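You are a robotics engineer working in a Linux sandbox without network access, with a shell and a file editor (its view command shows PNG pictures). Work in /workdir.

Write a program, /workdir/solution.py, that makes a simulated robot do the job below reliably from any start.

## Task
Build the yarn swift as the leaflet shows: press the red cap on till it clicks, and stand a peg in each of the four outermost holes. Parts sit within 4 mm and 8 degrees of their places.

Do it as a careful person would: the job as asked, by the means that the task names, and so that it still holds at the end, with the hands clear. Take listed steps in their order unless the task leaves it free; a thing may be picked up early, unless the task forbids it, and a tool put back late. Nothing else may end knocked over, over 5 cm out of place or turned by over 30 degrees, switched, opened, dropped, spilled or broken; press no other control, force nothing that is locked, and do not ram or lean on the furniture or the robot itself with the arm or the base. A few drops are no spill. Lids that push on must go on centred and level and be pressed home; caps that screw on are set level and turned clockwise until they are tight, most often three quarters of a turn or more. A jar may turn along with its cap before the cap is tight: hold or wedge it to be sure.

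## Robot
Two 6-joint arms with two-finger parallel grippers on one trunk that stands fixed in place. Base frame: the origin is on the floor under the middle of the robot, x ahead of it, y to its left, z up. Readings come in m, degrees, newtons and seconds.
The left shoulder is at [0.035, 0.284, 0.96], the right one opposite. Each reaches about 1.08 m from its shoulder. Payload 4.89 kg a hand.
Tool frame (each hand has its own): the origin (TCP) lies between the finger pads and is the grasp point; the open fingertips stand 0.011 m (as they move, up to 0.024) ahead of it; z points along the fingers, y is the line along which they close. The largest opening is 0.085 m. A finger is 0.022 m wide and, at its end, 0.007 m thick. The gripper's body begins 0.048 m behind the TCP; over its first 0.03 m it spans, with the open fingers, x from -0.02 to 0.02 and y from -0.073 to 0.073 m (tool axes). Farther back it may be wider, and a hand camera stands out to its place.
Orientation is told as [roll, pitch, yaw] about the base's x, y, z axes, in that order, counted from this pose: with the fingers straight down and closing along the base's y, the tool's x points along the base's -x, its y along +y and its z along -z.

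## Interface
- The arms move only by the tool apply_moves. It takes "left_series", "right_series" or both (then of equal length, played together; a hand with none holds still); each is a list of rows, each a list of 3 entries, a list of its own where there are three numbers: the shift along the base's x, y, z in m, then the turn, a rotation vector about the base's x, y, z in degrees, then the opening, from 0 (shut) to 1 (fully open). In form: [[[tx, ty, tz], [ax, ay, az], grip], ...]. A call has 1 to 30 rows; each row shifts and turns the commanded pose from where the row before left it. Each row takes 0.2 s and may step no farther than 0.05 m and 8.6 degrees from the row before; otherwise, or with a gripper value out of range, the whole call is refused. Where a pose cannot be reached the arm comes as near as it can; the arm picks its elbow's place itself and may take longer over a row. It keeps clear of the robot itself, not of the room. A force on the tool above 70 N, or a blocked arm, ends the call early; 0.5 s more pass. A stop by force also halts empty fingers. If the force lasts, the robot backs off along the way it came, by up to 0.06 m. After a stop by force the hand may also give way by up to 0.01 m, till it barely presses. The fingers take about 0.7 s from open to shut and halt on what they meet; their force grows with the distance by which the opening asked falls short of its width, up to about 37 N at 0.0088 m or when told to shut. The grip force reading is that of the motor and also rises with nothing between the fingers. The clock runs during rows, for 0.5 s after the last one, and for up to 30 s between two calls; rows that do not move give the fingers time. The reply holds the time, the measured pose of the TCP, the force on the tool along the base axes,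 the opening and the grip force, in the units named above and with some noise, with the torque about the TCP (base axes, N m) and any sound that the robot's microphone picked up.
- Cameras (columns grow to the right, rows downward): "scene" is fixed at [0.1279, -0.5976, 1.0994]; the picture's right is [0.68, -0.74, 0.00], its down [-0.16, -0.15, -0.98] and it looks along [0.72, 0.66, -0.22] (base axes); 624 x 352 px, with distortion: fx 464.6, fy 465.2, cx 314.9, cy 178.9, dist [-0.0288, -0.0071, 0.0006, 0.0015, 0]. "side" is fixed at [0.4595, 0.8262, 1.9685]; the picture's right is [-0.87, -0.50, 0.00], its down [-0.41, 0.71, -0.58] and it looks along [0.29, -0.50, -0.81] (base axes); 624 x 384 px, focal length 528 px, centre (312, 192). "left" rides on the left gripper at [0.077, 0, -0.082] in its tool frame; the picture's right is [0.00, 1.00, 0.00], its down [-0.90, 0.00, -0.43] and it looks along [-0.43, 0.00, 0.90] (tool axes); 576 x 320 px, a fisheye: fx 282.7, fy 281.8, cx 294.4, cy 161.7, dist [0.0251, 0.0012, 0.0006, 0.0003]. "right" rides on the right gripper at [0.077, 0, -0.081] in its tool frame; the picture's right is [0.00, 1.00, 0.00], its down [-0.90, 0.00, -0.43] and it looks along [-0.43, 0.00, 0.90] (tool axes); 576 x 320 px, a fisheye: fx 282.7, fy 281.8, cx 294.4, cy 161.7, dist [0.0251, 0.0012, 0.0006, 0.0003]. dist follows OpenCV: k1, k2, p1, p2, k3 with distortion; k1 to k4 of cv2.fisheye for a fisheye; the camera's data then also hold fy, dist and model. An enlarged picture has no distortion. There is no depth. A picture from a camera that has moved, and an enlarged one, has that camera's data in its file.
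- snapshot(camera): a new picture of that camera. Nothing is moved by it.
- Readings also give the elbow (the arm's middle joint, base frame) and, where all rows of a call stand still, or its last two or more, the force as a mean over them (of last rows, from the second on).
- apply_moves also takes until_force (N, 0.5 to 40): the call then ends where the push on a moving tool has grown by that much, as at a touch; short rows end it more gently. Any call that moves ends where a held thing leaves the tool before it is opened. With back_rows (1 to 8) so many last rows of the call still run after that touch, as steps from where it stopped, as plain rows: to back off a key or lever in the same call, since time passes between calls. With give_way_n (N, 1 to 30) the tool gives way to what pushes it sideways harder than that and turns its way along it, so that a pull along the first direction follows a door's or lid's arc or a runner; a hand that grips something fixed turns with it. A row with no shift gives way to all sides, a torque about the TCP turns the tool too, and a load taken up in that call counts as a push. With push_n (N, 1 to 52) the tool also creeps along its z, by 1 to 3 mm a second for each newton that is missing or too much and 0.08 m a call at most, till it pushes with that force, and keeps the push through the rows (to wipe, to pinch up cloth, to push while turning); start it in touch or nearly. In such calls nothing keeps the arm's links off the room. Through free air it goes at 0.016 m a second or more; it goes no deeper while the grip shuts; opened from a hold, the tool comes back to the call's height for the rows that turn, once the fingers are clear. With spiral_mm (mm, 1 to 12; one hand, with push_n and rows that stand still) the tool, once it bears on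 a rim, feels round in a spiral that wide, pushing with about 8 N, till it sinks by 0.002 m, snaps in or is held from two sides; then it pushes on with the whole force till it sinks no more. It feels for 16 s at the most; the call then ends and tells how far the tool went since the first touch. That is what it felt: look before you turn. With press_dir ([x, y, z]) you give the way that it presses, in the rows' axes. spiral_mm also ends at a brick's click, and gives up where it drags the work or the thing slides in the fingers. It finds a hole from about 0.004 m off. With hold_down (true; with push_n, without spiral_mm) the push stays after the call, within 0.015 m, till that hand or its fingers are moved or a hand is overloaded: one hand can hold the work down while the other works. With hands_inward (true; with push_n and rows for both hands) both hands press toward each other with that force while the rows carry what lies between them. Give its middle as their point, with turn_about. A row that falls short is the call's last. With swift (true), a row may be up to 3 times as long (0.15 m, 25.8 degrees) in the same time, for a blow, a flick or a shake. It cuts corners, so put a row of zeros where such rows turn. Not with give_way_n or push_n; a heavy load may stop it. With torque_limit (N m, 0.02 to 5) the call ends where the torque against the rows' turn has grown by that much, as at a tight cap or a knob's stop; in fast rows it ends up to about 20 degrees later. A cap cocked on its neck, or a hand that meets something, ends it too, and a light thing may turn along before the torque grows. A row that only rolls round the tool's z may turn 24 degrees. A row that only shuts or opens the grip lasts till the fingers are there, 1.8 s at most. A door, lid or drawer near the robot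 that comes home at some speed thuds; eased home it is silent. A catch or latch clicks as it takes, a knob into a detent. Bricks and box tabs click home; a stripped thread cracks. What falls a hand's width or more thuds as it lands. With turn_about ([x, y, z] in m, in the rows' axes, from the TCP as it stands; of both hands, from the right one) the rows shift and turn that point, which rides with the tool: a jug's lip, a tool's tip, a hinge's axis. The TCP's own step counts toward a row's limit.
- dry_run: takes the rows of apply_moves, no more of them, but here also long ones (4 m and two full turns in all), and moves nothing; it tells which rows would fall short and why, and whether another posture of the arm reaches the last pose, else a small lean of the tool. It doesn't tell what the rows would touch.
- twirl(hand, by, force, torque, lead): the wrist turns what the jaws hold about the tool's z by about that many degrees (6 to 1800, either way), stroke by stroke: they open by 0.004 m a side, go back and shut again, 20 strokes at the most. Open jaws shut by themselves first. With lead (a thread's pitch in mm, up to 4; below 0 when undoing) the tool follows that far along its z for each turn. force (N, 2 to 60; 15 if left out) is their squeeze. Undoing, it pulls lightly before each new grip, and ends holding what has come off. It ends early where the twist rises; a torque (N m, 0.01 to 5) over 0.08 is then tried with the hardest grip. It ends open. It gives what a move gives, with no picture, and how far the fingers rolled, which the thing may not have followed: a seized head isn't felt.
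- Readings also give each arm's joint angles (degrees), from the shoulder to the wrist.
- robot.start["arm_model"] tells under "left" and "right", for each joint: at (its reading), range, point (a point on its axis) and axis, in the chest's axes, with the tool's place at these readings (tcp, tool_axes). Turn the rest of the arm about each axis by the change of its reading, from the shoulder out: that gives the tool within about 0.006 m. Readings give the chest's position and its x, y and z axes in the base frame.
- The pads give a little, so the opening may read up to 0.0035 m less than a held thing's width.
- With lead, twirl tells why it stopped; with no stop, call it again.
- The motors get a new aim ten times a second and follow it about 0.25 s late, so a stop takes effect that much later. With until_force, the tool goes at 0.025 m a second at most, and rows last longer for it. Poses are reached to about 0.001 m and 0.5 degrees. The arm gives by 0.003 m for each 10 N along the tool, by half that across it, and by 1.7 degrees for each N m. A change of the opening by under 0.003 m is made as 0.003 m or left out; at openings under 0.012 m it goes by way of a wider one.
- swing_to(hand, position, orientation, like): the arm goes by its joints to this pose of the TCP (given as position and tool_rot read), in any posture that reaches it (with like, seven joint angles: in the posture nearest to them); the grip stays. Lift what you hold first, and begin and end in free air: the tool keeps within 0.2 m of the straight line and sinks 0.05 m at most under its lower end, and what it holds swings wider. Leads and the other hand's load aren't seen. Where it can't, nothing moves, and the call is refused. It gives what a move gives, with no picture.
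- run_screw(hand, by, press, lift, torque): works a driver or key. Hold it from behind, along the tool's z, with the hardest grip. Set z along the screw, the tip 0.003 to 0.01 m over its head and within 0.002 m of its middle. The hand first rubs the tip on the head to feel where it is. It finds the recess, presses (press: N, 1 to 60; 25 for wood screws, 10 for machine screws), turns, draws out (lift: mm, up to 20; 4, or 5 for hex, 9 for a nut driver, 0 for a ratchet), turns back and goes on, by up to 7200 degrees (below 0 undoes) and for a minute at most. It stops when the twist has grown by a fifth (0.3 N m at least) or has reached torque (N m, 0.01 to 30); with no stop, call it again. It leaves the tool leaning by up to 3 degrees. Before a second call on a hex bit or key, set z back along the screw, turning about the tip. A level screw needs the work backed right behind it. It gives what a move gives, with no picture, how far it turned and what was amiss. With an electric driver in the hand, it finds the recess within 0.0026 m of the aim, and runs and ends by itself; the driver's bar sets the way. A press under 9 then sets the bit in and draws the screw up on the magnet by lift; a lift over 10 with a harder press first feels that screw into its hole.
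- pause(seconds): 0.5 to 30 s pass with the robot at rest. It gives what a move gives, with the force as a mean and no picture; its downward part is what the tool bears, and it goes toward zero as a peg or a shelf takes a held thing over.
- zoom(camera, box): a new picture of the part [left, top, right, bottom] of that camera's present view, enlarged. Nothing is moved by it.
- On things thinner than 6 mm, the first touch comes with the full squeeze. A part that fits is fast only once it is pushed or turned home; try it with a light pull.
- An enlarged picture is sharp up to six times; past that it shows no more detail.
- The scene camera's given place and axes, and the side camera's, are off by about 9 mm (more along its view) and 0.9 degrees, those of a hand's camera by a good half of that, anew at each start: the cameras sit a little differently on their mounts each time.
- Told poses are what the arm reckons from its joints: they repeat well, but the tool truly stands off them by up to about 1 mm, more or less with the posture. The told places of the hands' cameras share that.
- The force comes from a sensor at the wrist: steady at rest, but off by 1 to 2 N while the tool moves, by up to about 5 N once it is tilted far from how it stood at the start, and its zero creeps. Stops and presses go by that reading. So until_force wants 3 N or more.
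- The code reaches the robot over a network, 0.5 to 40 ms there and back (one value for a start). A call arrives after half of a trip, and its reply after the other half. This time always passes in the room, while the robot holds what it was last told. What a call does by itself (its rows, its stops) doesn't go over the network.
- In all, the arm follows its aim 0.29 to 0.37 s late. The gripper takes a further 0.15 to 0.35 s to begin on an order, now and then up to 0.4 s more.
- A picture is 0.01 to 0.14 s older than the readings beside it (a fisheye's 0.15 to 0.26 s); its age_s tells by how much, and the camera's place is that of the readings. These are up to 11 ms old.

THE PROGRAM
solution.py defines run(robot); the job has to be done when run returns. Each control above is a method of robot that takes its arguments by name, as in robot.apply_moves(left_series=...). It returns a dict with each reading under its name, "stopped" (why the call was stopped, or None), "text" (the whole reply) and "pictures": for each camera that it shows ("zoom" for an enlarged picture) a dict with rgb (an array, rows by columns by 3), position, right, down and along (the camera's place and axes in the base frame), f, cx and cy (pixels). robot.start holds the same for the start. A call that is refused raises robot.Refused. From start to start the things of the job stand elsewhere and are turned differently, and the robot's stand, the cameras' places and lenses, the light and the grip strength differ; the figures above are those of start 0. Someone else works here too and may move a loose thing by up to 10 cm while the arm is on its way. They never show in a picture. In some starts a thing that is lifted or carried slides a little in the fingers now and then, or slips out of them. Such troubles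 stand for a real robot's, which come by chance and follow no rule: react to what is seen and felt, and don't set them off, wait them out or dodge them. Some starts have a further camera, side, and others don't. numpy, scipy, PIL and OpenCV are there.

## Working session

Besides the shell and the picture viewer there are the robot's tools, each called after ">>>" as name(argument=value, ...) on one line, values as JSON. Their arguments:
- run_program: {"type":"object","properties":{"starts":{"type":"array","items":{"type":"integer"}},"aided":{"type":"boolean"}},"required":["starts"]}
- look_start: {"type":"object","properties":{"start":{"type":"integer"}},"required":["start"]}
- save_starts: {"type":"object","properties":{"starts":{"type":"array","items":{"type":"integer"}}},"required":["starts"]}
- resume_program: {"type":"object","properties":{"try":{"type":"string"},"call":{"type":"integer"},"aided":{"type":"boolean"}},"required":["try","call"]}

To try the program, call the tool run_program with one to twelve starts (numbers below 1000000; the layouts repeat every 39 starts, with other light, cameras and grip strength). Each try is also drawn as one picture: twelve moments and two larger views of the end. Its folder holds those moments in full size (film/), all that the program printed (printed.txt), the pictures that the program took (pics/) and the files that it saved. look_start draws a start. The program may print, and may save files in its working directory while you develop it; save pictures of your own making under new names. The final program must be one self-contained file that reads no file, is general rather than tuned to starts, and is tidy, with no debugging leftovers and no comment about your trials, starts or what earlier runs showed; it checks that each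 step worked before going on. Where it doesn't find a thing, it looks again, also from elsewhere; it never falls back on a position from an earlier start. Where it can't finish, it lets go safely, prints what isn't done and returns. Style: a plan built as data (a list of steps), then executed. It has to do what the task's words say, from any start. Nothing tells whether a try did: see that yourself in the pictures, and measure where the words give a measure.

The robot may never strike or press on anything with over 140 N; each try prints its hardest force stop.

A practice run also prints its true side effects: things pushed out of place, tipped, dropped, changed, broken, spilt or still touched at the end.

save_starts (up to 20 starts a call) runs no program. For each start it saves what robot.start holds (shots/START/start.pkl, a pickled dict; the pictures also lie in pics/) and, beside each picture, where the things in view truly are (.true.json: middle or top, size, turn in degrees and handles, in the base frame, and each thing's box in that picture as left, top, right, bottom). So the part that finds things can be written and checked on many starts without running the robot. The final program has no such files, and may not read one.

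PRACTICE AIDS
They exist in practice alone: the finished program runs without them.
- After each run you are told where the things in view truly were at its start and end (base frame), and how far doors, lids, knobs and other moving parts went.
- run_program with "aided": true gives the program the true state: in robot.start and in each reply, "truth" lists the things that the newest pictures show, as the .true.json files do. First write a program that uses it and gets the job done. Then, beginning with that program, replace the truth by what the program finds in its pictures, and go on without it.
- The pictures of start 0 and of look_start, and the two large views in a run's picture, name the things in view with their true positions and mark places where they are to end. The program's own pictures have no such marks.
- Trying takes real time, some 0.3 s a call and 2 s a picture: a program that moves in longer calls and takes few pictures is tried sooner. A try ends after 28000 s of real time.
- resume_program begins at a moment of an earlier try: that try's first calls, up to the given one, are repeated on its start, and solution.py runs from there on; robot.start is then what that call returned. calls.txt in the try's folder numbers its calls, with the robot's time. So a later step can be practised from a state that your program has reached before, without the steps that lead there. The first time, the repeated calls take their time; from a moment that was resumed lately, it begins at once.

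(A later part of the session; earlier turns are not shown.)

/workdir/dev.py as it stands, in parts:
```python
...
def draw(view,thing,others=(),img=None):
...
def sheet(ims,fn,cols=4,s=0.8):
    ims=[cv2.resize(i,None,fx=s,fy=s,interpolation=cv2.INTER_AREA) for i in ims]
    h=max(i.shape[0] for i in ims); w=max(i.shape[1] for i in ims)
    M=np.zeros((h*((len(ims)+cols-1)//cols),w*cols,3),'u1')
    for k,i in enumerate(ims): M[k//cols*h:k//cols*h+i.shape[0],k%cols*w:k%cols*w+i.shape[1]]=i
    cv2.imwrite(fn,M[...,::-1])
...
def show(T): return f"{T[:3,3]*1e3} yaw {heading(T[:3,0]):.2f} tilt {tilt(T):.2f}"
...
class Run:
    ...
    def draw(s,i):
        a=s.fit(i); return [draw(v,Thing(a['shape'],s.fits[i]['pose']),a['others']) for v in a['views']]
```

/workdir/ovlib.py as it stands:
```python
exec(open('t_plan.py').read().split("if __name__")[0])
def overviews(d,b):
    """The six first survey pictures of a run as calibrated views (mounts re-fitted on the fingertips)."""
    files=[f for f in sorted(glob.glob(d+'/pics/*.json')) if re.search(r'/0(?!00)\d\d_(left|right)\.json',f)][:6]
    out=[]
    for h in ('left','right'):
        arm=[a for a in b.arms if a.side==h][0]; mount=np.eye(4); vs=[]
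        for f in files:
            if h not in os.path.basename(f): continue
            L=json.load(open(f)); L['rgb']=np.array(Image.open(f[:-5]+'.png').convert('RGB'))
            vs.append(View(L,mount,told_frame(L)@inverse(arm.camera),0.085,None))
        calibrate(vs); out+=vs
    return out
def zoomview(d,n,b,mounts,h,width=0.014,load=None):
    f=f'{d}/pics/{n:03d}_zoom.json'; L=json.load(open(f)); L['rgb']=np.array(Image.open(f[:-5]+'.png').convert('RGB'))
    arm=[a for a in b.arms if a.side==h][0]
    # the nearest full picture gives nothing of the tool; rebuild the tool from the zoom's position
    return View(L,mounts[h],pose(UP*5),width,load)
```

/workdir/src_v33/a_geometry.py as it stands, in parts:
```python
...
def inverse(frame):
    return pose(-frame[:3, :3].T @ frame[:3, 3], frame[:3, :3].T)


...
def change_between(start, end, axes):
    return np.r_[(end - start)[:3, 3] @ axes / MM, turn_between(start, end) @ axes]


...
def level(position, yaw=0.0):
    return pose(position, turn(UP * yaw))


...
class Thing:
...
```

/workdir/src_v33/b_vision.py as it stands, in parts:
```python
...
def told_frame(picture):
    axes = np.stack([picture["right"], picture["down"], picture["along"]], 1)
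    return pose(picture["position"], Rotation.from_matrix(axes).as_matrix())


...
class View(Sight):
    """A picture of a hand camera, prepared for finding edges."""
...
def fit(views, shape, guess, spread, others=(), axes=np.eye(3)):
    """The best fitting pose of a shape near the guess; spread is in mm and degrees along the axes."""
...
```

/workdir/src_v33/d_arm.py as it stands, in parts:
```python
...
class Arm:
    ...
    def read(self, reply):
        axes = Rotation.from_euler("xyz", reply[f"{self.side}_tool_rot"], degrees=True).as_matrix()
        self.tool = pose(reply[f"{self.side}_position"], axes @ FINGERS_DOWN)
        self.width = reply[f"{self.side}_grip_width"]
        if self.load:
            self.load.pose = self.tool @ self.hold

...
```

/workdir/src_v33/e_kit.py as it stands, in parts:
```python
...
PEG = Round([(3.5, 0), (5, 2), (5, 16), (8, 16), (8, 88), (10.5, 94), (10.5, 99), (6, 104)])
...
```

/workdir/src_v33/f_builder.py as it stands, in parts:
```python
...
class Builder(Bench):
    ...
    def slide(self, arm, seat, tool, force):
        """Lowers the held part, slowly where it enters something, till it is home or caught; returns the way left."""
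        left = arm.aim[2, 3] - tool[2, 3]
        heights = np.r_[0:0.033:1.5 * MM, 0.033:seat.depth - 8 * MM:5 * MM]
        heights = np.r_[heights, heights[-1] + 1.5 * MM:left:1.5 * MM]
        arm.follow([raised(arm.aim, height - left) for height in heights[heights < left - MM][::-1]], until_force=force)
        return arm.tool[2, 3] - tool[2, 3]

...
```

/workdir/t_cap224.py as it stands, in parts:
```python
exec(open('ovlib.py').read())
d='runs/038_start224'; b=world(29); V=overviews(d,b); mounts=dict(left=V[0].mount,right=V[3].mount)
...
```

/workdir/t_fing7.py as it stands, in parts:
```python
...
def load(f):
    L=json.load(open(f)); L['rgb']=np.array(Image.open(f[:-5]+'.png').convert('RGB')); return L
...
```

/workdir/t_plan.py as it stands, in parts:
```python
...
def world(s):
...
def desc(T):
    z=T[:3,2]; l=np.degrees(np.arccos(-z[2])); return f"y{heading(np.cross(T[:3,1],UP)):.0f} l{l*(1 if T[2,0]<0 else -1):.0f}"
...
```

View /workdir/tmp/m237.png

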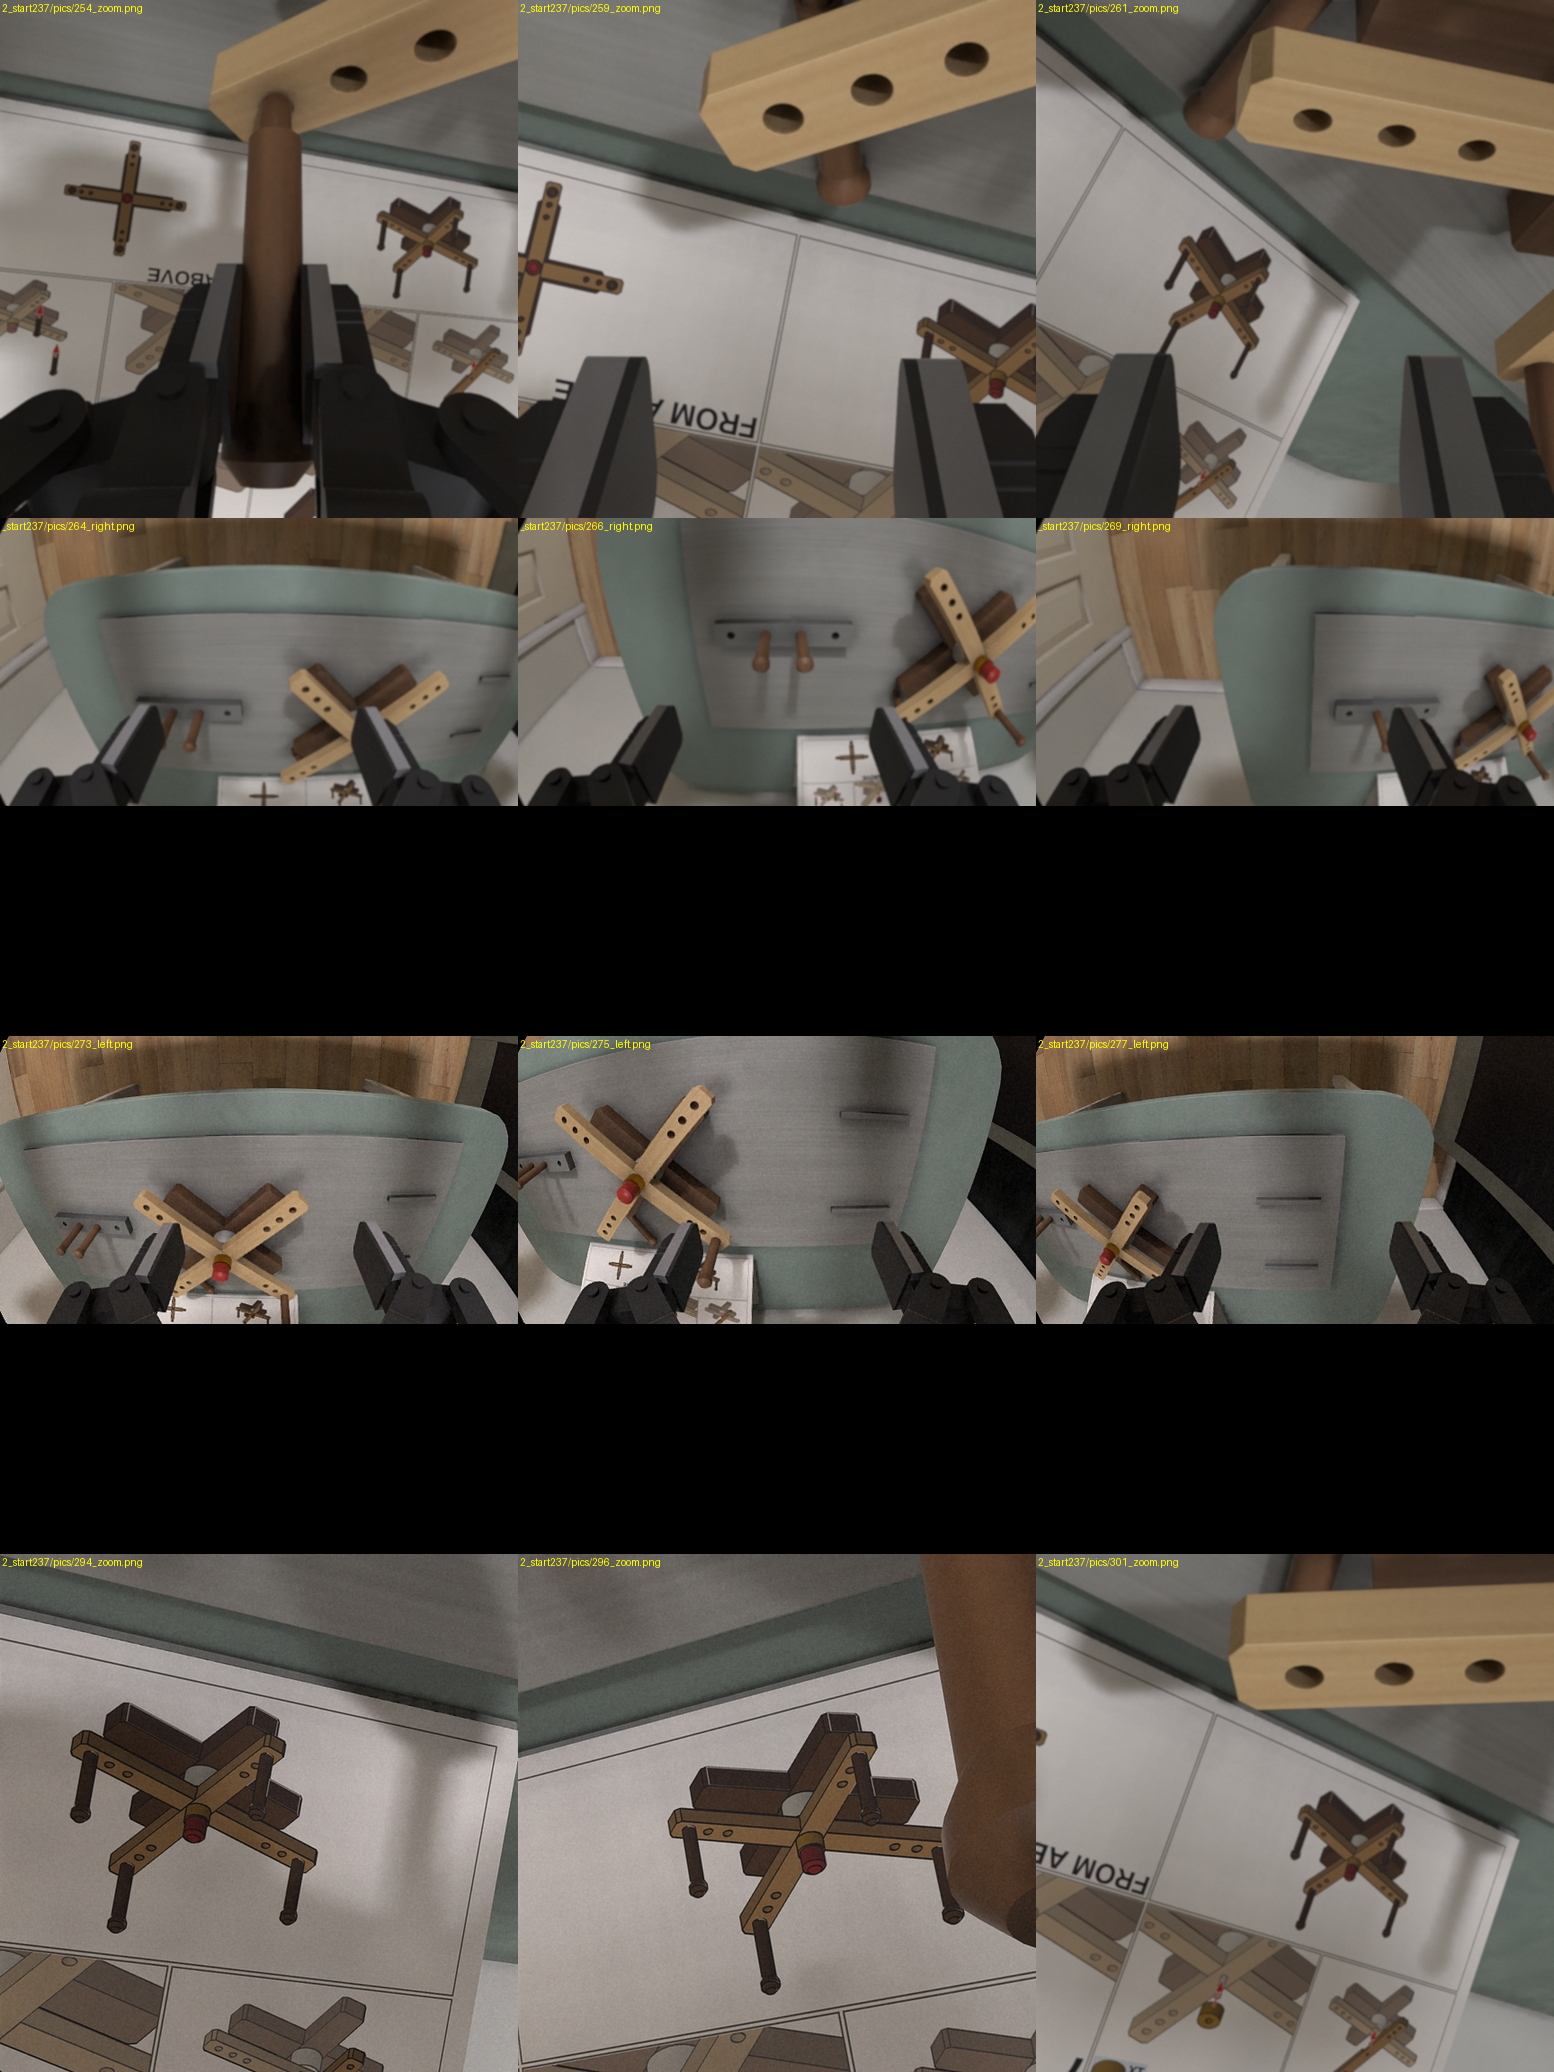

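```bash
cd /workdir && P=runs/042_start237/pics && cat $P/254_zoom.json; echo; cat $P/239_zoom.json; echo; python3 mont.py tmp/m237b.png 4 0.8 $P/233_zoom.png $P/239_zoom.png $P/248_zoom.png $P/254_zoom.png; cat src/b_vision.py
```

```text
{"position": [0.8816, -0.0908, 0.9215], "right": [-0.2659, 0.964, -0.0008], "down": [0.4752, 0.1318, 0.8699], "along": [0.8387, 0.2309, -0.4932], "f": 483.6, "cx": 317.2, "cy": 240.5, "age_s": 0.257}
{"position": [0.8811, 0.1815, 0.9746], "right": [0.256, 0.9666, -0.0002], "down": [0.4749, -0.1255, 0.871], "along": [0.8419, -0.2231, -0.4913], "f": 769.3, "cx": 274.1, "cy": 481.1, "age_s": 0.186}


# ---------------------------------------------------------------- pictures and edge fitting

VIEW_SPREAD = (0.8, 0.8, 0.8, 0.25, 0.25, 0.25)     # by how much views from different postures may disagree


def sample(image, pixels):
    """Bilinear samples of an image at pixels of shape (rows, columns, 2)."""
    pixels = pixels.astype(np.float32)
    return cv2.remap(image, pixels[..., 0], pixels[..., 1], cv2.INTER_LINEAR)


def told_frame(picture):
    axes = np.stack([picture["right"], picture["down"], picture["along"]], 1)
    return pose(picture["position"], Rotation.from_matrix(axes).as_matrix())


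def to_pixels(lens, points):
    """Pixels of points that are given in the camera's axes."""
    x, y, z = np.moveaxis(points, -1, 0)
    if lens.get("model") == "fisheye":
        radius = np.maximum(np.hypot(x, y), 1e-9)
        angle = np.arctan2(radius, z)
        scale = angle * np.polyval([*lens["dist"][::-1], 1], np.minimum(angle, 1.6) ** 2) / radius
    else:
        scale = 1 / np.maximum(z, 1e-3)
    return np.stack([lens["f"] * x * scale + lens["cx"], lens.get("fy", lens["f"]) * y * scale + lens["cy"]], -1) - 0.5


class Sight:
    """What a hand camera can see; `mount` is where that camera truly sits against its told place."""

    def __init__(self, lens, told, mount, tool, width, load):
        self.lens, self.told, self.mount, self.tool, self.load = lens, told, mount, tool, load
        self.size = np.array(lens["rgb"].shape[1::-1])
        balls = gripper_balls(width)
        balls = balls[balls[:, 2] > -0.08]
        self.fingers, self.finger_radii = carry(tool, balls[:, :3]), balls[:, 3] + 2 * MM

    @property
    def frame(self):
        return self.told @ self.mount

    @property
    def eye(self):
        return self.frame[:3, 3]

    def pixels(self, points):
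        return to_pixels(self.lens, carry(inverse(self.frame), points))

    def pixels_per_mm(self, point):
        return self.lens["f"] * MM / np.linalg.norm(point - self.eye)

    def frames(self, pixels, margin=3):
        return np.all((pixels > margin) & (pixels < self.size - 1 - margin), -1)

    def shows(self, points, thing, others):
        """Which of a thing's points are in the picture and hidden neither by the fingers, their load, nor a thing."""
        ranges = np.linalg.norm(points - self.eye, axis=1)
        rays = (points - self.eye) / ranges[:, None]
        fingers = self.fingers - self.eye
        along = rays @ fingers.T
        grazed = (fingers ** 2).sum(1) - along ** 2 < self.finger_radii ** 2
        covered = np.any(grazed & (along < ranges[:, None] + 2 * MM), 1) & (thing.shape is not PADS)
        shown = self.frames(self.pixels(points)) & ~covered
        steps = np.minimum(np.r_[1, 2, 3.5, 5:80:3, 80:330:7] * MM, ranges[shown, None])
        path = points[shown, None] - steps[..., None] * rays[shown, None]
        clear = np.ones(len(path), bool)
        load = [self.load] if self.load and self.load.shape is not thing.shape else []
        for body in (thing, *others, *load):
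            if len(path) and body.distance(path[::5, ::4]).min() < 0.025:
                clear &= body.distance(path).min(1) > -0.3 * MM
        shown[shown] = clear
        return shown

    def facing(self, thing):
        """The thing's edge samples that face the camera, and which of them belong to an outline."""
        rows = thing.shape.edges
        sight = carry(inverse(thing.pose), self.eye) - rows[:, 0]
        first, second = (np.sum(rows[:, column] * unit(sight), 1) for column in (2, 3))
        fold = np.sum(rows[:, 2] * rows[:, 3], 1)
        outline = (first * second < 0) | ((fold > 0.9999) & (first > 0.15))
        wanted = outline | ((fold < 0.8) & (first > 0) & (second > 0))
        return rows[wanted], outline[wanted]

    def edges(self, thing, others):
        """Of the edge samples that face the camera, those that nothing hides."""
        rows, outline = self.facing(thing)
        shown = self.shows(carry(thing.pose, rows[:, 0]), thing, others)
        return rows[shown], outline[shown]

    def trace(self, frame, rows):
        """Pixels of edge samples and the edges' normals there."""
        pixels = self.pixels(carry(frame, rows[:, 0]))
        along = unit(self.pixels(carry(frame, rows[:, 0] + 0.1 * MM * rows[:, 1])) - pixels)
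        return pixels, along[:, ::-1] * [1, -1]


class View(Sight):
    """A picture of a hand camera, prepared for finding edges."""

    def __init__(self, picture, *hand):
        super().__init__(picture, told_frame(picture), *hand)
        self.rgb = cv2.GaussianBlur(picture["rgb"].astype(np.float32), (0, 0), 1.0)
        self.slopes = [cv2.Sobel(self.rgb, -1, *order, scale=1 / 8) for order in ((1, 0), (0, 1))]
        self.steepness = np.sqrt(sum((slope ** 2).sum(2) for slope in self.slopes))
        self.faint = max(1.0, 2.5 * np.median(self.steepness))

    def nearest_edges(self, pixels, normals, reach):
        """For each sample the offset to the likeliest edge along its normal, and how clear that edge is."""
        offsets = np.arange(-reach - 1, reach + 1.1, 0.5)
        probes = pixels[:, None] + offsets[:, None] * normals[:, None]
        across, down = (sample(slope, probes) for slope in self.slopes)
        nx, ny = normals[:, None, :1], normals[:, None, 1:]
        rise = np.linalg.norm(across * nx + down * ny, axis=2)
        skew = np.linalg.norm(across * ny - down * nx, axis=2)
        left, middle, right = rise[:, :-4], rise[:, 2:-2], rise[:, 4:]
        peak = (middle >= rise[:, 1:-3]) & (middle > rise[:, 3:-1]) & (middle > self.faint)
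        peak &= middle > 1.5 * skew[:, 2:-2]
        clarity = peak * middle / (middle + 2 * self.faint)
        best = np.argmax(clarity * np.exp(-(offsets[2:-2] / reach) ** 2), 1)
        left, middle, right, clarity = (a[np.arange(len(best)), best] for a in (left, middle, right, clarity))
        fraction = np.clip((right - left) / np.maximum(2 * (2 * middle - left - right), 1e-6), -0.5, 0.5)
        return offsets[2:-2][best] + fraction, clarity

    def edge_directions(self, blur):
        """A blurred map of the doubled angle of the picture's edges."""
        across, down = self.slopes
        doubled = np.dstack([(across ** 2 - down ** 2).sum(2), 2 * (across * down).sum(2)])
        return cv2.GaussianBlur(doubled / (self.steepness ** 2 + (2 * self.faint) ** 2)[..., None], (0, 0), blur)


@dataclass
class Fit:
    pose: np.ndarray
    support: float
    matches: list = field(default_factory=list)

    def rim_share(self):
        """For a bored round part: the share of its bore's rim that the pictures show where the fit expects it."""
        rim = [clarity[np.hypot(*points[:, :2].T) < 4.6 * MM] for _, points, _, _, clarity in self.matches]
        return sum(np.count_nonzero(seen) for seen in rim) / max(sum(map(len, rim)), 20)


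def sweep(views, thing, others, spread, axes):
    """The pose within the spread whose edges lie best on the pictures' edges, by a narrowing random search."""
    traced, rng = [], np.random.default_rng(0)
    for view in views:
        rows, outline = view.edges(thing, others)
        keep = rng.permutation(len(rows))[:160]
        if len(keep):
            nx, ny = view.trace(thing.pose, rows[keep])[1].T
            doubled = np.stack([nx * nx - ny * ny, 2 * nx * ny], 1) * (0.5 + 0.5 * outline[keep, None])
            traced.append((view, rows[keep, 0] @ thing.pose[:3, :3].T, doubled))
    if not traced:
        return thing.pose
    changes = rng.normal(size=(1500, 6)) * spread
    changes[0] = 0
    for share in (0.3, 0.18, 0.1, 0.05):
        turns = Rotation.from_rotvec(changes[:, 3:] @ axes.T, degrees=True).as_matrix()
        origins = thing.pose[:3, 3] + changes[:, :3] @ axes.T * MM
        scores = 0
        for view, points, doubled in traced:
            blur = np.clip(share * spread[:3].max() * view.pixels_per_mm(thing.pose[:3, 3]) * 0.6, 1.5, 12)
            pixels = view.pixels(points @ turns.transpose(0, 2, 1) + origins[:, None])
            scores = scores + np.sum(sample(view.edge_directions(blur), pixels) * doubled, (1, 2))
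        best = changes[np.argsort(-scores)[:30]]
        changes = np.r_[best, best[rng.integers(30, size=700)] + rng.normal(size=(700, 6)) * spread * share]
    return nudged(thing.pose, best[0], axes)


def match_edges(views, thing, others, reach):
    """Pairs the thing's edge samples with picture edges within reach (mm); also the share that lies on one."""
    matches, found, expected = [], 0.0, 0.0
    for view in views:
        rows, outline = view.edges(thing, others)
        if len(rows):
            pixels, normals = view.trace(thing.pose, rows)
            scale = view.pixels_per_mm(thing.pose[:3, 3])
            offsets, clarity = view.nearest_edges(pixels, normals, max(2, round(reach * scale)))
            on_edge = (clarity > 0) & (np.abs(offsets) < 0.8 + 0.15 * scale)
            found += np.sum(on_edge * (0.3 + 0.7 * outline))
            expected += np.sum(0.3 + 0.7 * outline)
            matches.append((view, rows[:, 0], pixels + offsets[:, None] * normals, normals, clarity))
    return matches, found / max(expected, 40)


def misfit(matches, frame):
    return np.concatenate([np.sum((view.pixels(carry(frame, points)) - pixels) * normals, 1)
                           for view, points, pixels, normals, _ in matches])


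def settle(errors_of, matches, start, spread, slack):
    """Robust least squares for a change that is expected within the spread; slack is in pixels."""
    change = np.array(start, float)
    clarity = np.concatenate([match[4] for match in matches])
    for _ in range(4):
        errors = errors_of(change)
        slopes = np.stack([(errors_of(change + 0.01 * step) - errors) / 0.01 for step in np.eye(len(change))], 1)
        weights = clarity / (1 + (errors / slack) ** 2) ** 2 / slack ** 2 * min(1, 60 * len(matches) / len(errors))
        change -= np.linalg.solve(slopes.T @ (slopes * weights[:, None]) + np.diag(spread ** -2.0),
                                  slopes.T @ (weights * errors) + change / spread ** 2)
    return change


def polish(views, thing, others, spread, axes, expected):
    """Moves the thing onto the pictures' edges, holding it to the expected pose as the spread says."""
    change = change_between(expected, thing.pose, axes)
    scale = max(view.pixels_per_mm(expected[:3, 3]) for view in views)
    for reach in (1.6, 1.0, 0.6, 0.4):
        matches, _ = match_edges(views, thing, others, reach)
        if not matches:
            return Fit(expected, 0.0)
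        change = settle(lambda c: misfit(matches, nudged(expected, c, axes)), matches, change, spread,
                        max(0.8, 0.4 * reach * scale))
        thing.pose = nudged(expected, change, axes)
    matches, support = match_edges(views, thing, others, 0.4)
    return Fit(thing.pose, support, matches)


def fit(views, shape, guess, spread, others=(), axes=np.eye(3)):
    """The best fitting pose of a shape near the guess; spread is in mm and degrees along the axes."""
    spread = np.array(spread, float)
    starts = (guess, sweep(views, Thing(shape, guess), others, spread, axes))
    best = max((polish(views, Thing(shape, start), others, spread, axes, guess) for start in starts),
               key=lambda candidate: candidate.support)
    if len(views) == 1 or best.support < 0.25:
        return best
    singles = [fit([view], shape, best.pose, np.maximum(VIEW_SPREAD, spread / 5), others, axes) for view in views]
    singles = [single for single in singles if single.matches]
    matches = [single.matches[0] for single in singles]
    change = settle(lambda c: misfit(matches, nudged(guess, c, axes)), matches, change_between(guess, best.pose, axes),
                    spread, 3 * views[0].pixels_per_mm(guess[:3, 3]))
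    support = np.average([single.support for single in singles], weights=[len(match[1]) for match in matches])
    return Fit(nudged(guess, change, axes), support, matches)


def calibrate(views):
    """Corrects the views' common camera mount so that the open fingertips lie where they show, if they do."""
    mount = views[0].mount
    fits = [fit([view], PADS, view.tool, (7, 7, 7, 0.4, 0.4, 0.4)) for view in views]
    matches = [match for found in fits if found.support > 0.7 for match in found.matches]
    if not matches:
        return False

    def errors_of(change):
        mount[:] = nudged(np.eye(4), change)
        return np.concatenate([misfit([match], match[0].tool) for match in matches])

    change = np.zeros(6)
    for slack in (30, 3, 0.3):
        change = settle(errors_of, matches, change, np.array([8, 8, 8, 1, 1, 1]), slack)
    mount[:] = nudged(np.eye(4), change)
    return True
```

View /workdir/tmp/m237b.png

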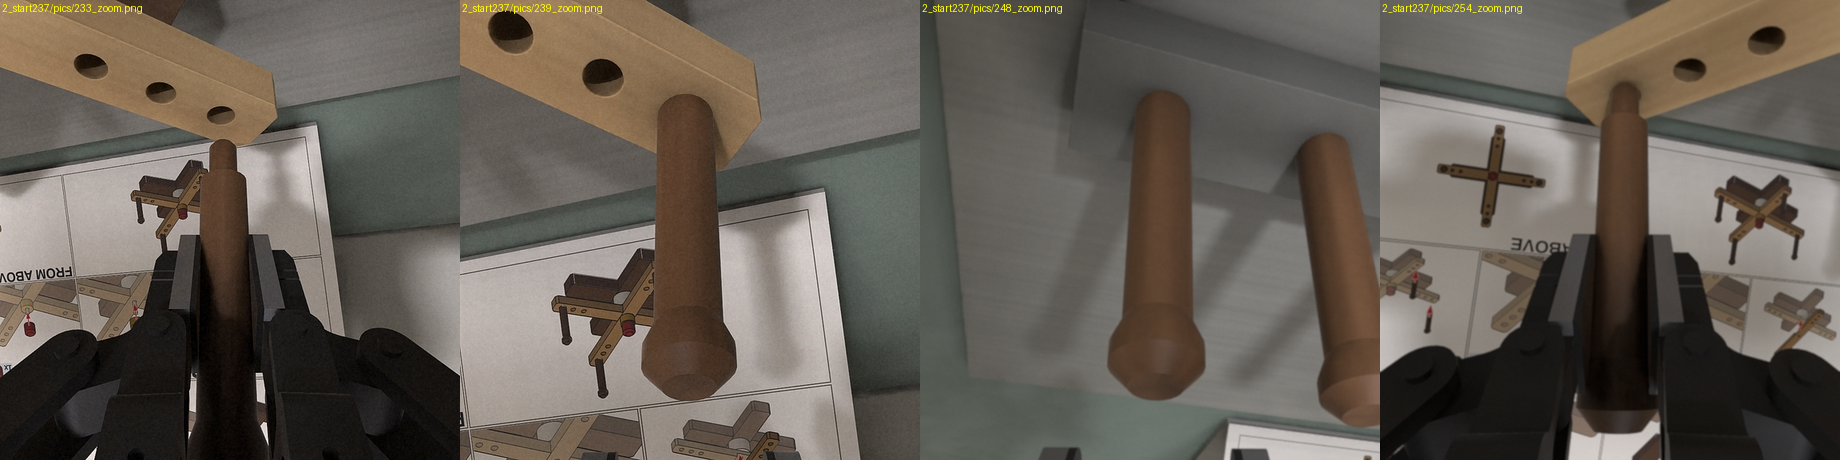

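```bash
cd /workdir && cat t_plan.py | head -40; cat src/e_kit.py; sed -n 1,400p src/d_arm.py | grep -n "def \|Setback" 
```

```text
exec(open('dev.py').read()); from truth import *
def world(s):
    class R: start=pickle.load(open(f'shots/{s}/start.pkl','rb'))
    b=Builder(R); T,sp=truth_of(s); b.height=.749
    b.board.pose=level((sp[0]+.005,sp[1],.7445)); b.foot.pose=level((*sp,.763),-45); k=0
    for t in T:
        n={'cross foot':'cross foot','swift hub':'hub','brass collar':'collar','spindle cap':'cap'}.get(t['name'])
        P=level(t['centre'],t['yaw'] if n=='cross foot' else 0)
        if t['name']=='swift arm': n='lower arm' if t['tilt']<90 else 'upper arm'
        elif t['name']=='yarn peg': k+=1; n=f'peg {k}'
        elif n and t['tilt']>60: P=level(t['centre'],t['yaw'])@pose(0,LYING[0])
        elif n and t['tilt']>5: P=P@pose(0,turn([0,-t['tilt'],0]))
        if n: b.parts[n].pose=P
    b.find_all(); return b
def desc(T):
    z=T[:3,2]; l=np.degrees(np.arccos(-z[2])); return f"y{heading(np.cross(T[:3,1],UP)):.0f} l{l*(1 if T[2,0]<0 else -1):.0f}"
def fake(self,way):
    way.arm.load,way.arm.hold=way.part,inverse(way.grasp); way.twist=self.best_twist(way.arm,way.seat); way.arm.load=None
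    a,b=way.part.pose@way.grasp,way.seat.pose@way.twist@way.grasp
    near=min((Thing(way.part.shape,way.seat.pose).distance(o.outline()).min(),o.name) for o in self.loose(way.part)) if self.loose(way.part) else (1,)
    if near[0]<0.02: print('      NEAR',near)
    print(f"   {way.part.name:10s} {way.arm.side[0]} cost {way.cost:.1f} pick {desc(a)} place {desc(b)} at {way.seat.pose[:2,3]} tcp {way.grasp[:3,3]*1e3} {'REST' if way.seat.support is self.board else ''} {time.time()-self.t:.1f}s"); self.t=time.time()
    way.part.pose=way.seat.pose@way.twist; way.part.seat=None if way.seat.support is self.board else way.seat
    if way.part.is_on_edge: P=levelled(way.part.pose); P[2,3]=.749+way.part.shape.height/2; way.part.pose=P
if __name__=='__main__':
  Builder.transfer=fake
  for s in map(int,sys.argv[1:]):
    b=world(s); print(s,b.foot.pose[:2,3]); b.t=time.time()
    for st in PLAN[3:-2]:
        try:
            if st.action is Builder.press_cap: w=b.best_press(b.cap); print("   press",w.arm.side,desc(w.grasp),round(w.cost,1)); continue
            if st.action is Builder.align_rotor: 
                for an in ((-45,-30,30,45) if st.details[0]>10 else (-10,10)):
                    with b.imagining(b.rotor[0],b.rotor[0].pose@level(0,an)):
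                        t=time.time(); w=b.best_swing(-an); print('   align',an,round(w.cost,1),w.arm and (w.arm.side,desc(b.rotor[0].pose@w.grasp),w.grasp[:3,3]),f'{time.time()-t:.1f}s')
                continue
            for _ in range(4):
                if not st.is_done(b,*st.details): st.action(b,*st.details)
        except Setback as e: print('   FAIL',st.aim,e)


# ---------------------------------------------------------------- the kit

SPINDLE = Round([(4, 0), (4, 90), (2.5, 92)])
SPINDLE_FOOT = Bar((260, 44, 28), 5, 45.2, 1, spindle=SPINDLE)
CROSS_FOOT = Bar((260, 44, 28), 5, 45.2, -1, bore=9.4, pads=2)
LOWER_ARM, UPPER_ARM = (Bar((340, 30, 18), 5, 31.2, side, [(100, 11), (125, 11), (150, 11)], 9.3) for side in (1, -1))
HUB = Round([(24, 0), (24, 30)], (9, 9))
COLLAR = Round([(15, 0), (15, 16)], (9, 9))
CAP = Round([(13, 0), (13, 19), (8, 22.9), (5, 23)], (8.3, 0))
PEG = Round([(3.5, 0), (5, 2), (5, 16), (8, 16), (8, 88), (10.5, 94), (10.5, 99), (6, 104)])
TENON, OUTER_HOLE = 16 * MM, 150 * MM
BOARD = Block(0.38, 0.88, 0.008)
USUAL_BOARD_HEIGHT = 0.75
SPARE, LEAST_SPARE = 14 * MM, 6 * MM

# For each part on the spindle: how high over the spindle foot it is let go (mm), its turn, and the part it crosses.
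STACK = {"cross foot": (0, 90, None), "hub": (29, 0, None), "lower arm": (53, 0, None),
         "upper arm": (53, 90, "lower arm"), "collar": (70, 0, None), "cap": (94, 0, None)}

UPRIGHT, OVERTURNED = np.eye(3), turn([180, 0, 0])
LYING = [turn(UP * yaw) @ turn([0, 90, 0]) for yaw in range(0, 360, 45)]
LEANING = [turn(UP * yaw) @ turn([0, lean, 0]) for lean in (22, 68, 112, 150) for yaw in range(0, 360, 45)]
ON_EDGE = [turn([roll, 0, 0]) for roll in (90, -90)]
CAP_REVERSED = pose(-4 * MM * UP, OVERTURNED)   # end for end, with its wall in the same place
TIPPING = [turn([roll, 0, 0]) for roll in (48, -48)]    # a bar that is let go like this falls flat
LEANS = (-150, -135, -120, -60, -50, -40, -30, -15, 0, 10, 15, 20, 25, 30, 35, 40, 45, 50, 60, 75, 90, 120, 135, 150)


@dataclass(eq=False)
class Part(Thing):
    name: str = ""
    colour: str = ""
    girth: float = 0.0      # its width where it is gripped
    holds: tuple = ()       # the points (x, z in mm) at which it may be gripped
    stances: tuple = ([UPRIGHT],)   # the usual ways in which it lies, in groups that look alike from above
    twin: Bar = None        # a shape that differs from its own only at the middle
    seat: "Seat" = None     # its place in the swift, once it sits there
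    spare: float = SPARE    # how much wider than the part the fingers open

    @property
    def is_bar(self):
        return isinstance(self.shape, Bar)

    @property
    def is_on_edge(self):
        return self.is_bar and self.pose is not None and abs(self.pose[2, 1]) > 0.55

    @property
    def span(self):
        """Its width between the fingers."""
        return self.shape.thickness if self.is_on_edge else self.girth

    @property
    def opening(self):
        return self.span + self.spare

    def symmetries(self):
        """The turns of the part that leave it looking the same."""
        if self.is_bar:
            return np.array([level(0, 0), level(0, 180)])
        sides = (UPRIGHT, OVERTURNED) if np.ptp(self.shape.radii) == 0 else (UPRIGHT,)
        return np.array([level(0, yaw) @ pose(0, side) for yaw in range(0, 360, 15) for side in sides])

    def grips(self):
        """Tool poses in the part's frame, with costs for a long lever and for contact that is small or at an edge."""
        tip, balls = fingertip_reach(self.span), gripper_balls(self.span)
        pad = np.array(list(product(np.arange(-11, 12) * MM, [self.span / 2], tip - np.arange(37) * MM)))
        sides, rim, tools, costs = [np.eye(4)], 0, [], []
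        if self.is_on_edge:
            sides, rim = [pose(self.shape.middle, side) for side in ON_EDGE], self.girth / 2 - 6 * MM
        for side, (x, z), lean, bite in product(sides, self.holds, LEANS, range(-2, 17, 2)):
            axes = tool_axes(0, lean)
            tool = side @ pose((x * MM, 0, z * MM + rim) + (bite * MM - tip) * axes[:, 2], axes)
            contact = pad[self.shape.distance(carry(tool, pad)) < 0.15 * MM]
            body = carry(tool, balls[:, :3]) + np.array([-5, 0, 5])[:, None, None] * side[:3, 2] * MM
            inset = np.minimum(tip - contact[:, 2], 11 * MM - np.abs(contact[:, 0])).max(initial=0) / MM
            if len(contact) > 15 and inset > 3.5 and np.min(self.shape.distance(body) - balls[:, 3]) > -0.2 * MM:
                tools.append(tool)
                costs.append(12 * MM / np.linalg.norm(contact.std(0)) + max(7 - inset, 0) / 3 + np.hypot(x, z) / 20)
        return np.array(tools), np.array(costs)


def kit():
    """The parts, in the order in which they are looked for."""
    along_bar = [(-offset, 0) for offset in (45, 55, 70, 85)]
    parts = [Part(SPINDLE_FOOT, None, "spindle foot", "dark wood", 44 * MM, twin=CROSS_FOOT),
             Part(CROSS_FOOT, None, "cross foot", "dark wood", 44 * MM, along_bar, twin=SPINDLE_FOOT),
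             Part(LOWER_ARM, None, "lower arm", "light wood", 30 * MM, along_bar, twin=UPPER_ARM),
             Part(UPPER_ARM, None, "upper arm", "light wood", 30 * MM, along_bar, twin=LOWER_ARM),
             *(Part(PEG, None, f"peg {number}", "dark wood", 16 * MM, [(0, z) for z in (-32, -22, -12, 0, 12, 20)],
                    ([UPRIGHT], LYING[::4])) for number in (1, 2, 3, 4)),
             Part(HUB, None, "hub", "white", 48 * MM, [(0, 0), (0, 6)], ([UPRIGHT, *LYING[:4]],)),
             Part(COLLAR, None, "collar", "brass", 30 * MM, [(0, 0), (0, 3)], ([UPRIGHT, *LYING[:4]],)),
             Part(CAP, None, "cap", "red", 26 * MM, [(0, -2), (0, 2)], ([UPRIGHT, OVERTURNED, *LYING],))]
    return {part.name: part for part in parts}


@dataclass
class Seat:
    """A place for a part: an offset from its support, entered from above over this depth."""
    support: Thing
    offset: np.ndarray
    depth: float = 0.0
    mate: Thing = None      # a part whose heading it has to follow instead of the support's

    @property
    def pose(self):
        yaw = heading((self.mate or self.support).pose[:3, 0])
        return level(carry(levelled(self.support.pose), self.offset[:3, 3]), yaw) @ pose(0, self.offset[:3, :3])

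    def holds(self, part):
        """Whether the part sits here."""
        if part.pose is None or apart(part.pose, self.pose) > 8 * MM or (part.pose - self.pose)[2, 3] > 3.5 * MM:
            return False
        turns = np.linalg.norm([turn_between(self.pose @ twist, part.pose) for twist in part.symmetries()], axis=1)
        return turns.min() < (5 if part.is_bar else 9)


@dataclass
class Way:
    """How a part is taken to a seat; the grasp is the tool's pose in the part's frame."""
    cost: float = np.inf
    arm: Arm = None
    part: Part = None
    seat: Seat = None
    grasp: np.ndarray = None
8:class Setback(Exception):
12:class OutOfSight(Setback):
16:def straight(start, goal, step):
25:    def __init__(self, robot, side, sounds):
43:    def on_own_side(self, position, lean):
46:    def joints(self, tools):
63:    def chain(self, joints):
79:    def strain(self, tools):
85:    def gaps(self, tools, things, width=None):
96:    def route(self, goal, height, direct):
107:    def listen(self, reply):
111:    def read(self, reply):
118:    def follow(self, tools, **options):
133:                raise Setback(f"the {self.load.name} left the fingers")
136:                    raise Setback(reply["stopped"])
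140:    def move(self, goal, step=0.03, **options):
143:    def rise(self, height):
148:    def open_to(self, width):
154:    def state(self, tool):
158:    def sight(self, tool):
161:    def overview(self):
165:    def close_up(self, points, margin):
```

```bash
cd /workdir && sed -n 105,185p src/d_arm.py; cat > t_slide.py <<'EOF'
exec(open('ovlib.py').read())
d='runs/042_start237'; b=world(237%39)
V=overviews(d,b); mounts={'left':V[0].mount,'right':V[3].mount}
def zv(n,h,w):
    f=f'{d}/pics/{n:03d}_zoom.json'; L=json.load(open(f)); L['rgb']=np.array(Image.open(f[:-5]+'.png').convert('RGB'))
    arm=[a for a in b.arms if a.side==h][0]
    return View(L,mounts[h],told_frame(L)@inverse(arm.camera),w,None)
ims=[]
for n,h,xy in ((233,'left',(.992,.151)),(254,'right',(.990,-.063))):
    v=zv(n,h,.0145); print(n,show(v.tool),desc(v.tool))
    guess=level((*xy,.861+.031))
    for spread in ((0.8, 0.5, 0.8, 0.3, 1, 0.3), (6, 0.7, 6, 1, 8, 1),(10,.7,10,1,8,1),(15,.7,15,1,10,1),(15,.7,15,1,15,1),(20,.7,20,1,20,1)):
        r=fit([v],PEG,guess,spread,[],v.tool[:3,:3]); print('  ',spread,round(r.support,2),show(r.pose),change_between(guess,r.pose,v.tool[:3,:3]))
        if spread[0] in (6,15) and spread[4]<12: ims.append(draw(v,Thing(PEG,r.pose)))
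sheet(ims,'tmp/slide.png',cols=4,s=.8)
EOF
python3 t_slide.py
```

```text
        return np.concatenate(legs)

    def listen(self, reply):
        self.sounds += re.findall(r"heard: (.*)", reply["text"])
        return reply

    def read(self, reply):
        axes = Rotation.from_euler("xyz", reply[f"{self.side}_tool_rot"], degrees=True).as_matrix()
        self.tool = pose(reply[f"{self.side}_position"], axes @ FINGERS_DOWN)
        self.width = reply[f"{self.side}_grip_width"]
        if self.load:
            self.load.pose = self.tool @ self.hold

    def follow(self, tools, **options):
        """Moves through the tool poses; tells whether a touch ended the move. `aim` is the pose last commanded."""
        for first in range(0, len(tools), 30):
            steps = list(zip([self.aim, *tools[first:]], tools[first:first + 30]))
            rows = [[(after - before)[:3, 3].tolist(), turn_between(before, after).tolist(), self.grip]
                    for before, after in steps]
            reply = self.listen(self.robot.apply_moves(**{f"{self.side}_series": rows}, **options))
            self.read(reply)
            self.aim = steps[-1][1]
            if reply["stopped"]:
                passed = (between(*step, share) for step in steps for share in np.linspace(0, 1, 9))
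                self.aim = min(passed, key=lambda tool: apart(tool, self.tool))
            adrift = "push_n" in options or apart(self.aim, self.tool) > 3 * MM
            self.aim = between(self.aim, self.tool, 1 if adrift else 0 if options else 0.25)
            if self.load and self.width < self.load.span - 6 * MM:
                raise Setback(f"the {self.load.name} left the fingers")
            if reply["stopped"]:
                if "as much as was asked" not in reply["stopped"] and "push_n" not in options:
                    raise Setback(reply["stopped"])
                return True
        return False

    def move(self, goal, step=0.03, **options):
        return self.follow(straight(self.aim, goal, step), **options)

    def rise(self, height):
        """Goes straight up, gently at first."""
        start = raised(self.aim, min(height, 0.02))
        self.follow([*straight(self.aim, start, 0.007), *straight(start, raised(self.aim, height), 0.02)])

    def open_to(self, width):
        grip = float(np.clip(width / FULL_OPENING, 0, 1))
        if grip != self.grip:
            self.grip = grip
            self.follow([self.aim])

    def state(self, tool):
        """What a camera's view depends on: its mount, the tool's pose, the opening and the load."""
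        return self.mount, tool, round(self.width, 3), self.load and Thing(self.load.shape, tool @ self.hold)

    def sight(self, tool):
        return Sight(self.lens, tool @ self.camera, *self.state(tool))

    def overview(self):
        reply = self.listen(self.robot.snapshot(camera=self.side))
        return View(reply["pictures"][self.side], *self.state(self.tool))

    def close_up(self, points, margin):
        """An enlarged picture of these points with a margin round them."""
        sight = self.sight(self.tool)
        pixels = sight.pixels(points)
        low, high = np.clip([pixels.min(0), pixels.max(0)], 0, sight.size)
        half = np.max(high - low) / 2 + margin / MM * sight.pixels_per_mm(points.mean(0))
        half = np.minimum(max(half, 48), sight.size / 2)
        centre = np.clip((low + high) / 2, half, sight.size - half)
        box = np.r_[centre - half, centre + half].astype(int).tolist()
        reply = self.listen(self.robot.zoom(camera=self.side, box=box))
        return View(reply["pictures"]["zoom"], *self.state(self.tool))
233 [987.23 154.01 899.37] yaw 165.10 tilt 144.92 y-15 l35
   (0.8, 0.5, 0.8, 0.3, 1, 0.3) 0.84 [991.86 152.69 891.14] yaw 0.00 tilt 0.25 [ 0.96  1.6   0.38 -0.21 -0.01  0.14]
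   (6, 0.7, 6, 1, 8, 1) 0.85 [991.47 152.74 891.22] yaw 0.02 tilt 0.52 [ 1.23  1.55  0.08 -0.28 -0.41  0.17]
   (10, 0.7, 10, 1, 8, 1) 0.86 [991.34 152.75 891.27] yaw 0.02 tilt 0.61 [ 1.31  1.52 -0.02 -0.3  -0.5   0.19]
   (15, 0.7, 15, 1, 10, 1) 0.83 [991.35 152.75 891.28] yaw 0.02 tilt 0.58 [ 1.3   1.53 -0.03 -0.3  -0.46  0.19]
   (15, 0.7, 15, 1, 15, 1) 0.86 [991.53 152.76 891.18] yaw 0.01 tilt 0.51 [ 1.21  1.58  0.15 -0.25 -0.42  0.16]
   (20, 0.7, 20, 1, 20, 1) 0.85 [991.43 152.75 891.22] yaw 0.02 tilt 0.56 [ 1.26  1.54  0.06 -0.28 -0.45  0.18]
254 [987.76 -61.75 899.05] yaw -164.65 tilt 145.01 y15 l35
   (0.8, 0.5, 0.8, 0.3, 1, 0.3) 0.2 [989.26 -61.69 891.73] yaw -0.00 tilt 0.39 [ 0.46  1.46  0.01 -0.2   0.31  0.14]
   (6, 0.7, 6, 1, 8, 1) 0.5 [995.46 -59.69 882.62] yaw -0.04 tilt 2.34 [ 0.35  1.74 11.2  -0.15  2.33  0.14]
   (10, 0.7, 10, 1, 8, 1) 0.86 [994.65 -59.82 871.6 ] yaw 0.08 tilt 4.80 [ 7.33  1.83 19.76 -0.11  4.8  -0.07]
   (15, 0.7, 15, 1, 10, 1) 0.86 [994.65 -59.82 871.6 ] yaw 0.08 tilt 4.82 [ 7.33  1.83 19.77 -0.11  4.82 -0.08]
   (15, 0.7, 15, 1, 15, 1) 0.41 [980.04 -64.96 900.61] yaw -0.16 tilt 8.07 [  3.35   0.74 -12.86  -0.4    8.06   0.34]
   (20, 0.7, 20, 1, 20, 1) 0.37 [985.01 -63.64 900.24] yaw -0.59 tilt 15.78 [-0.64  0.7  -9.61 -0.49 15.77  0.46]
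```

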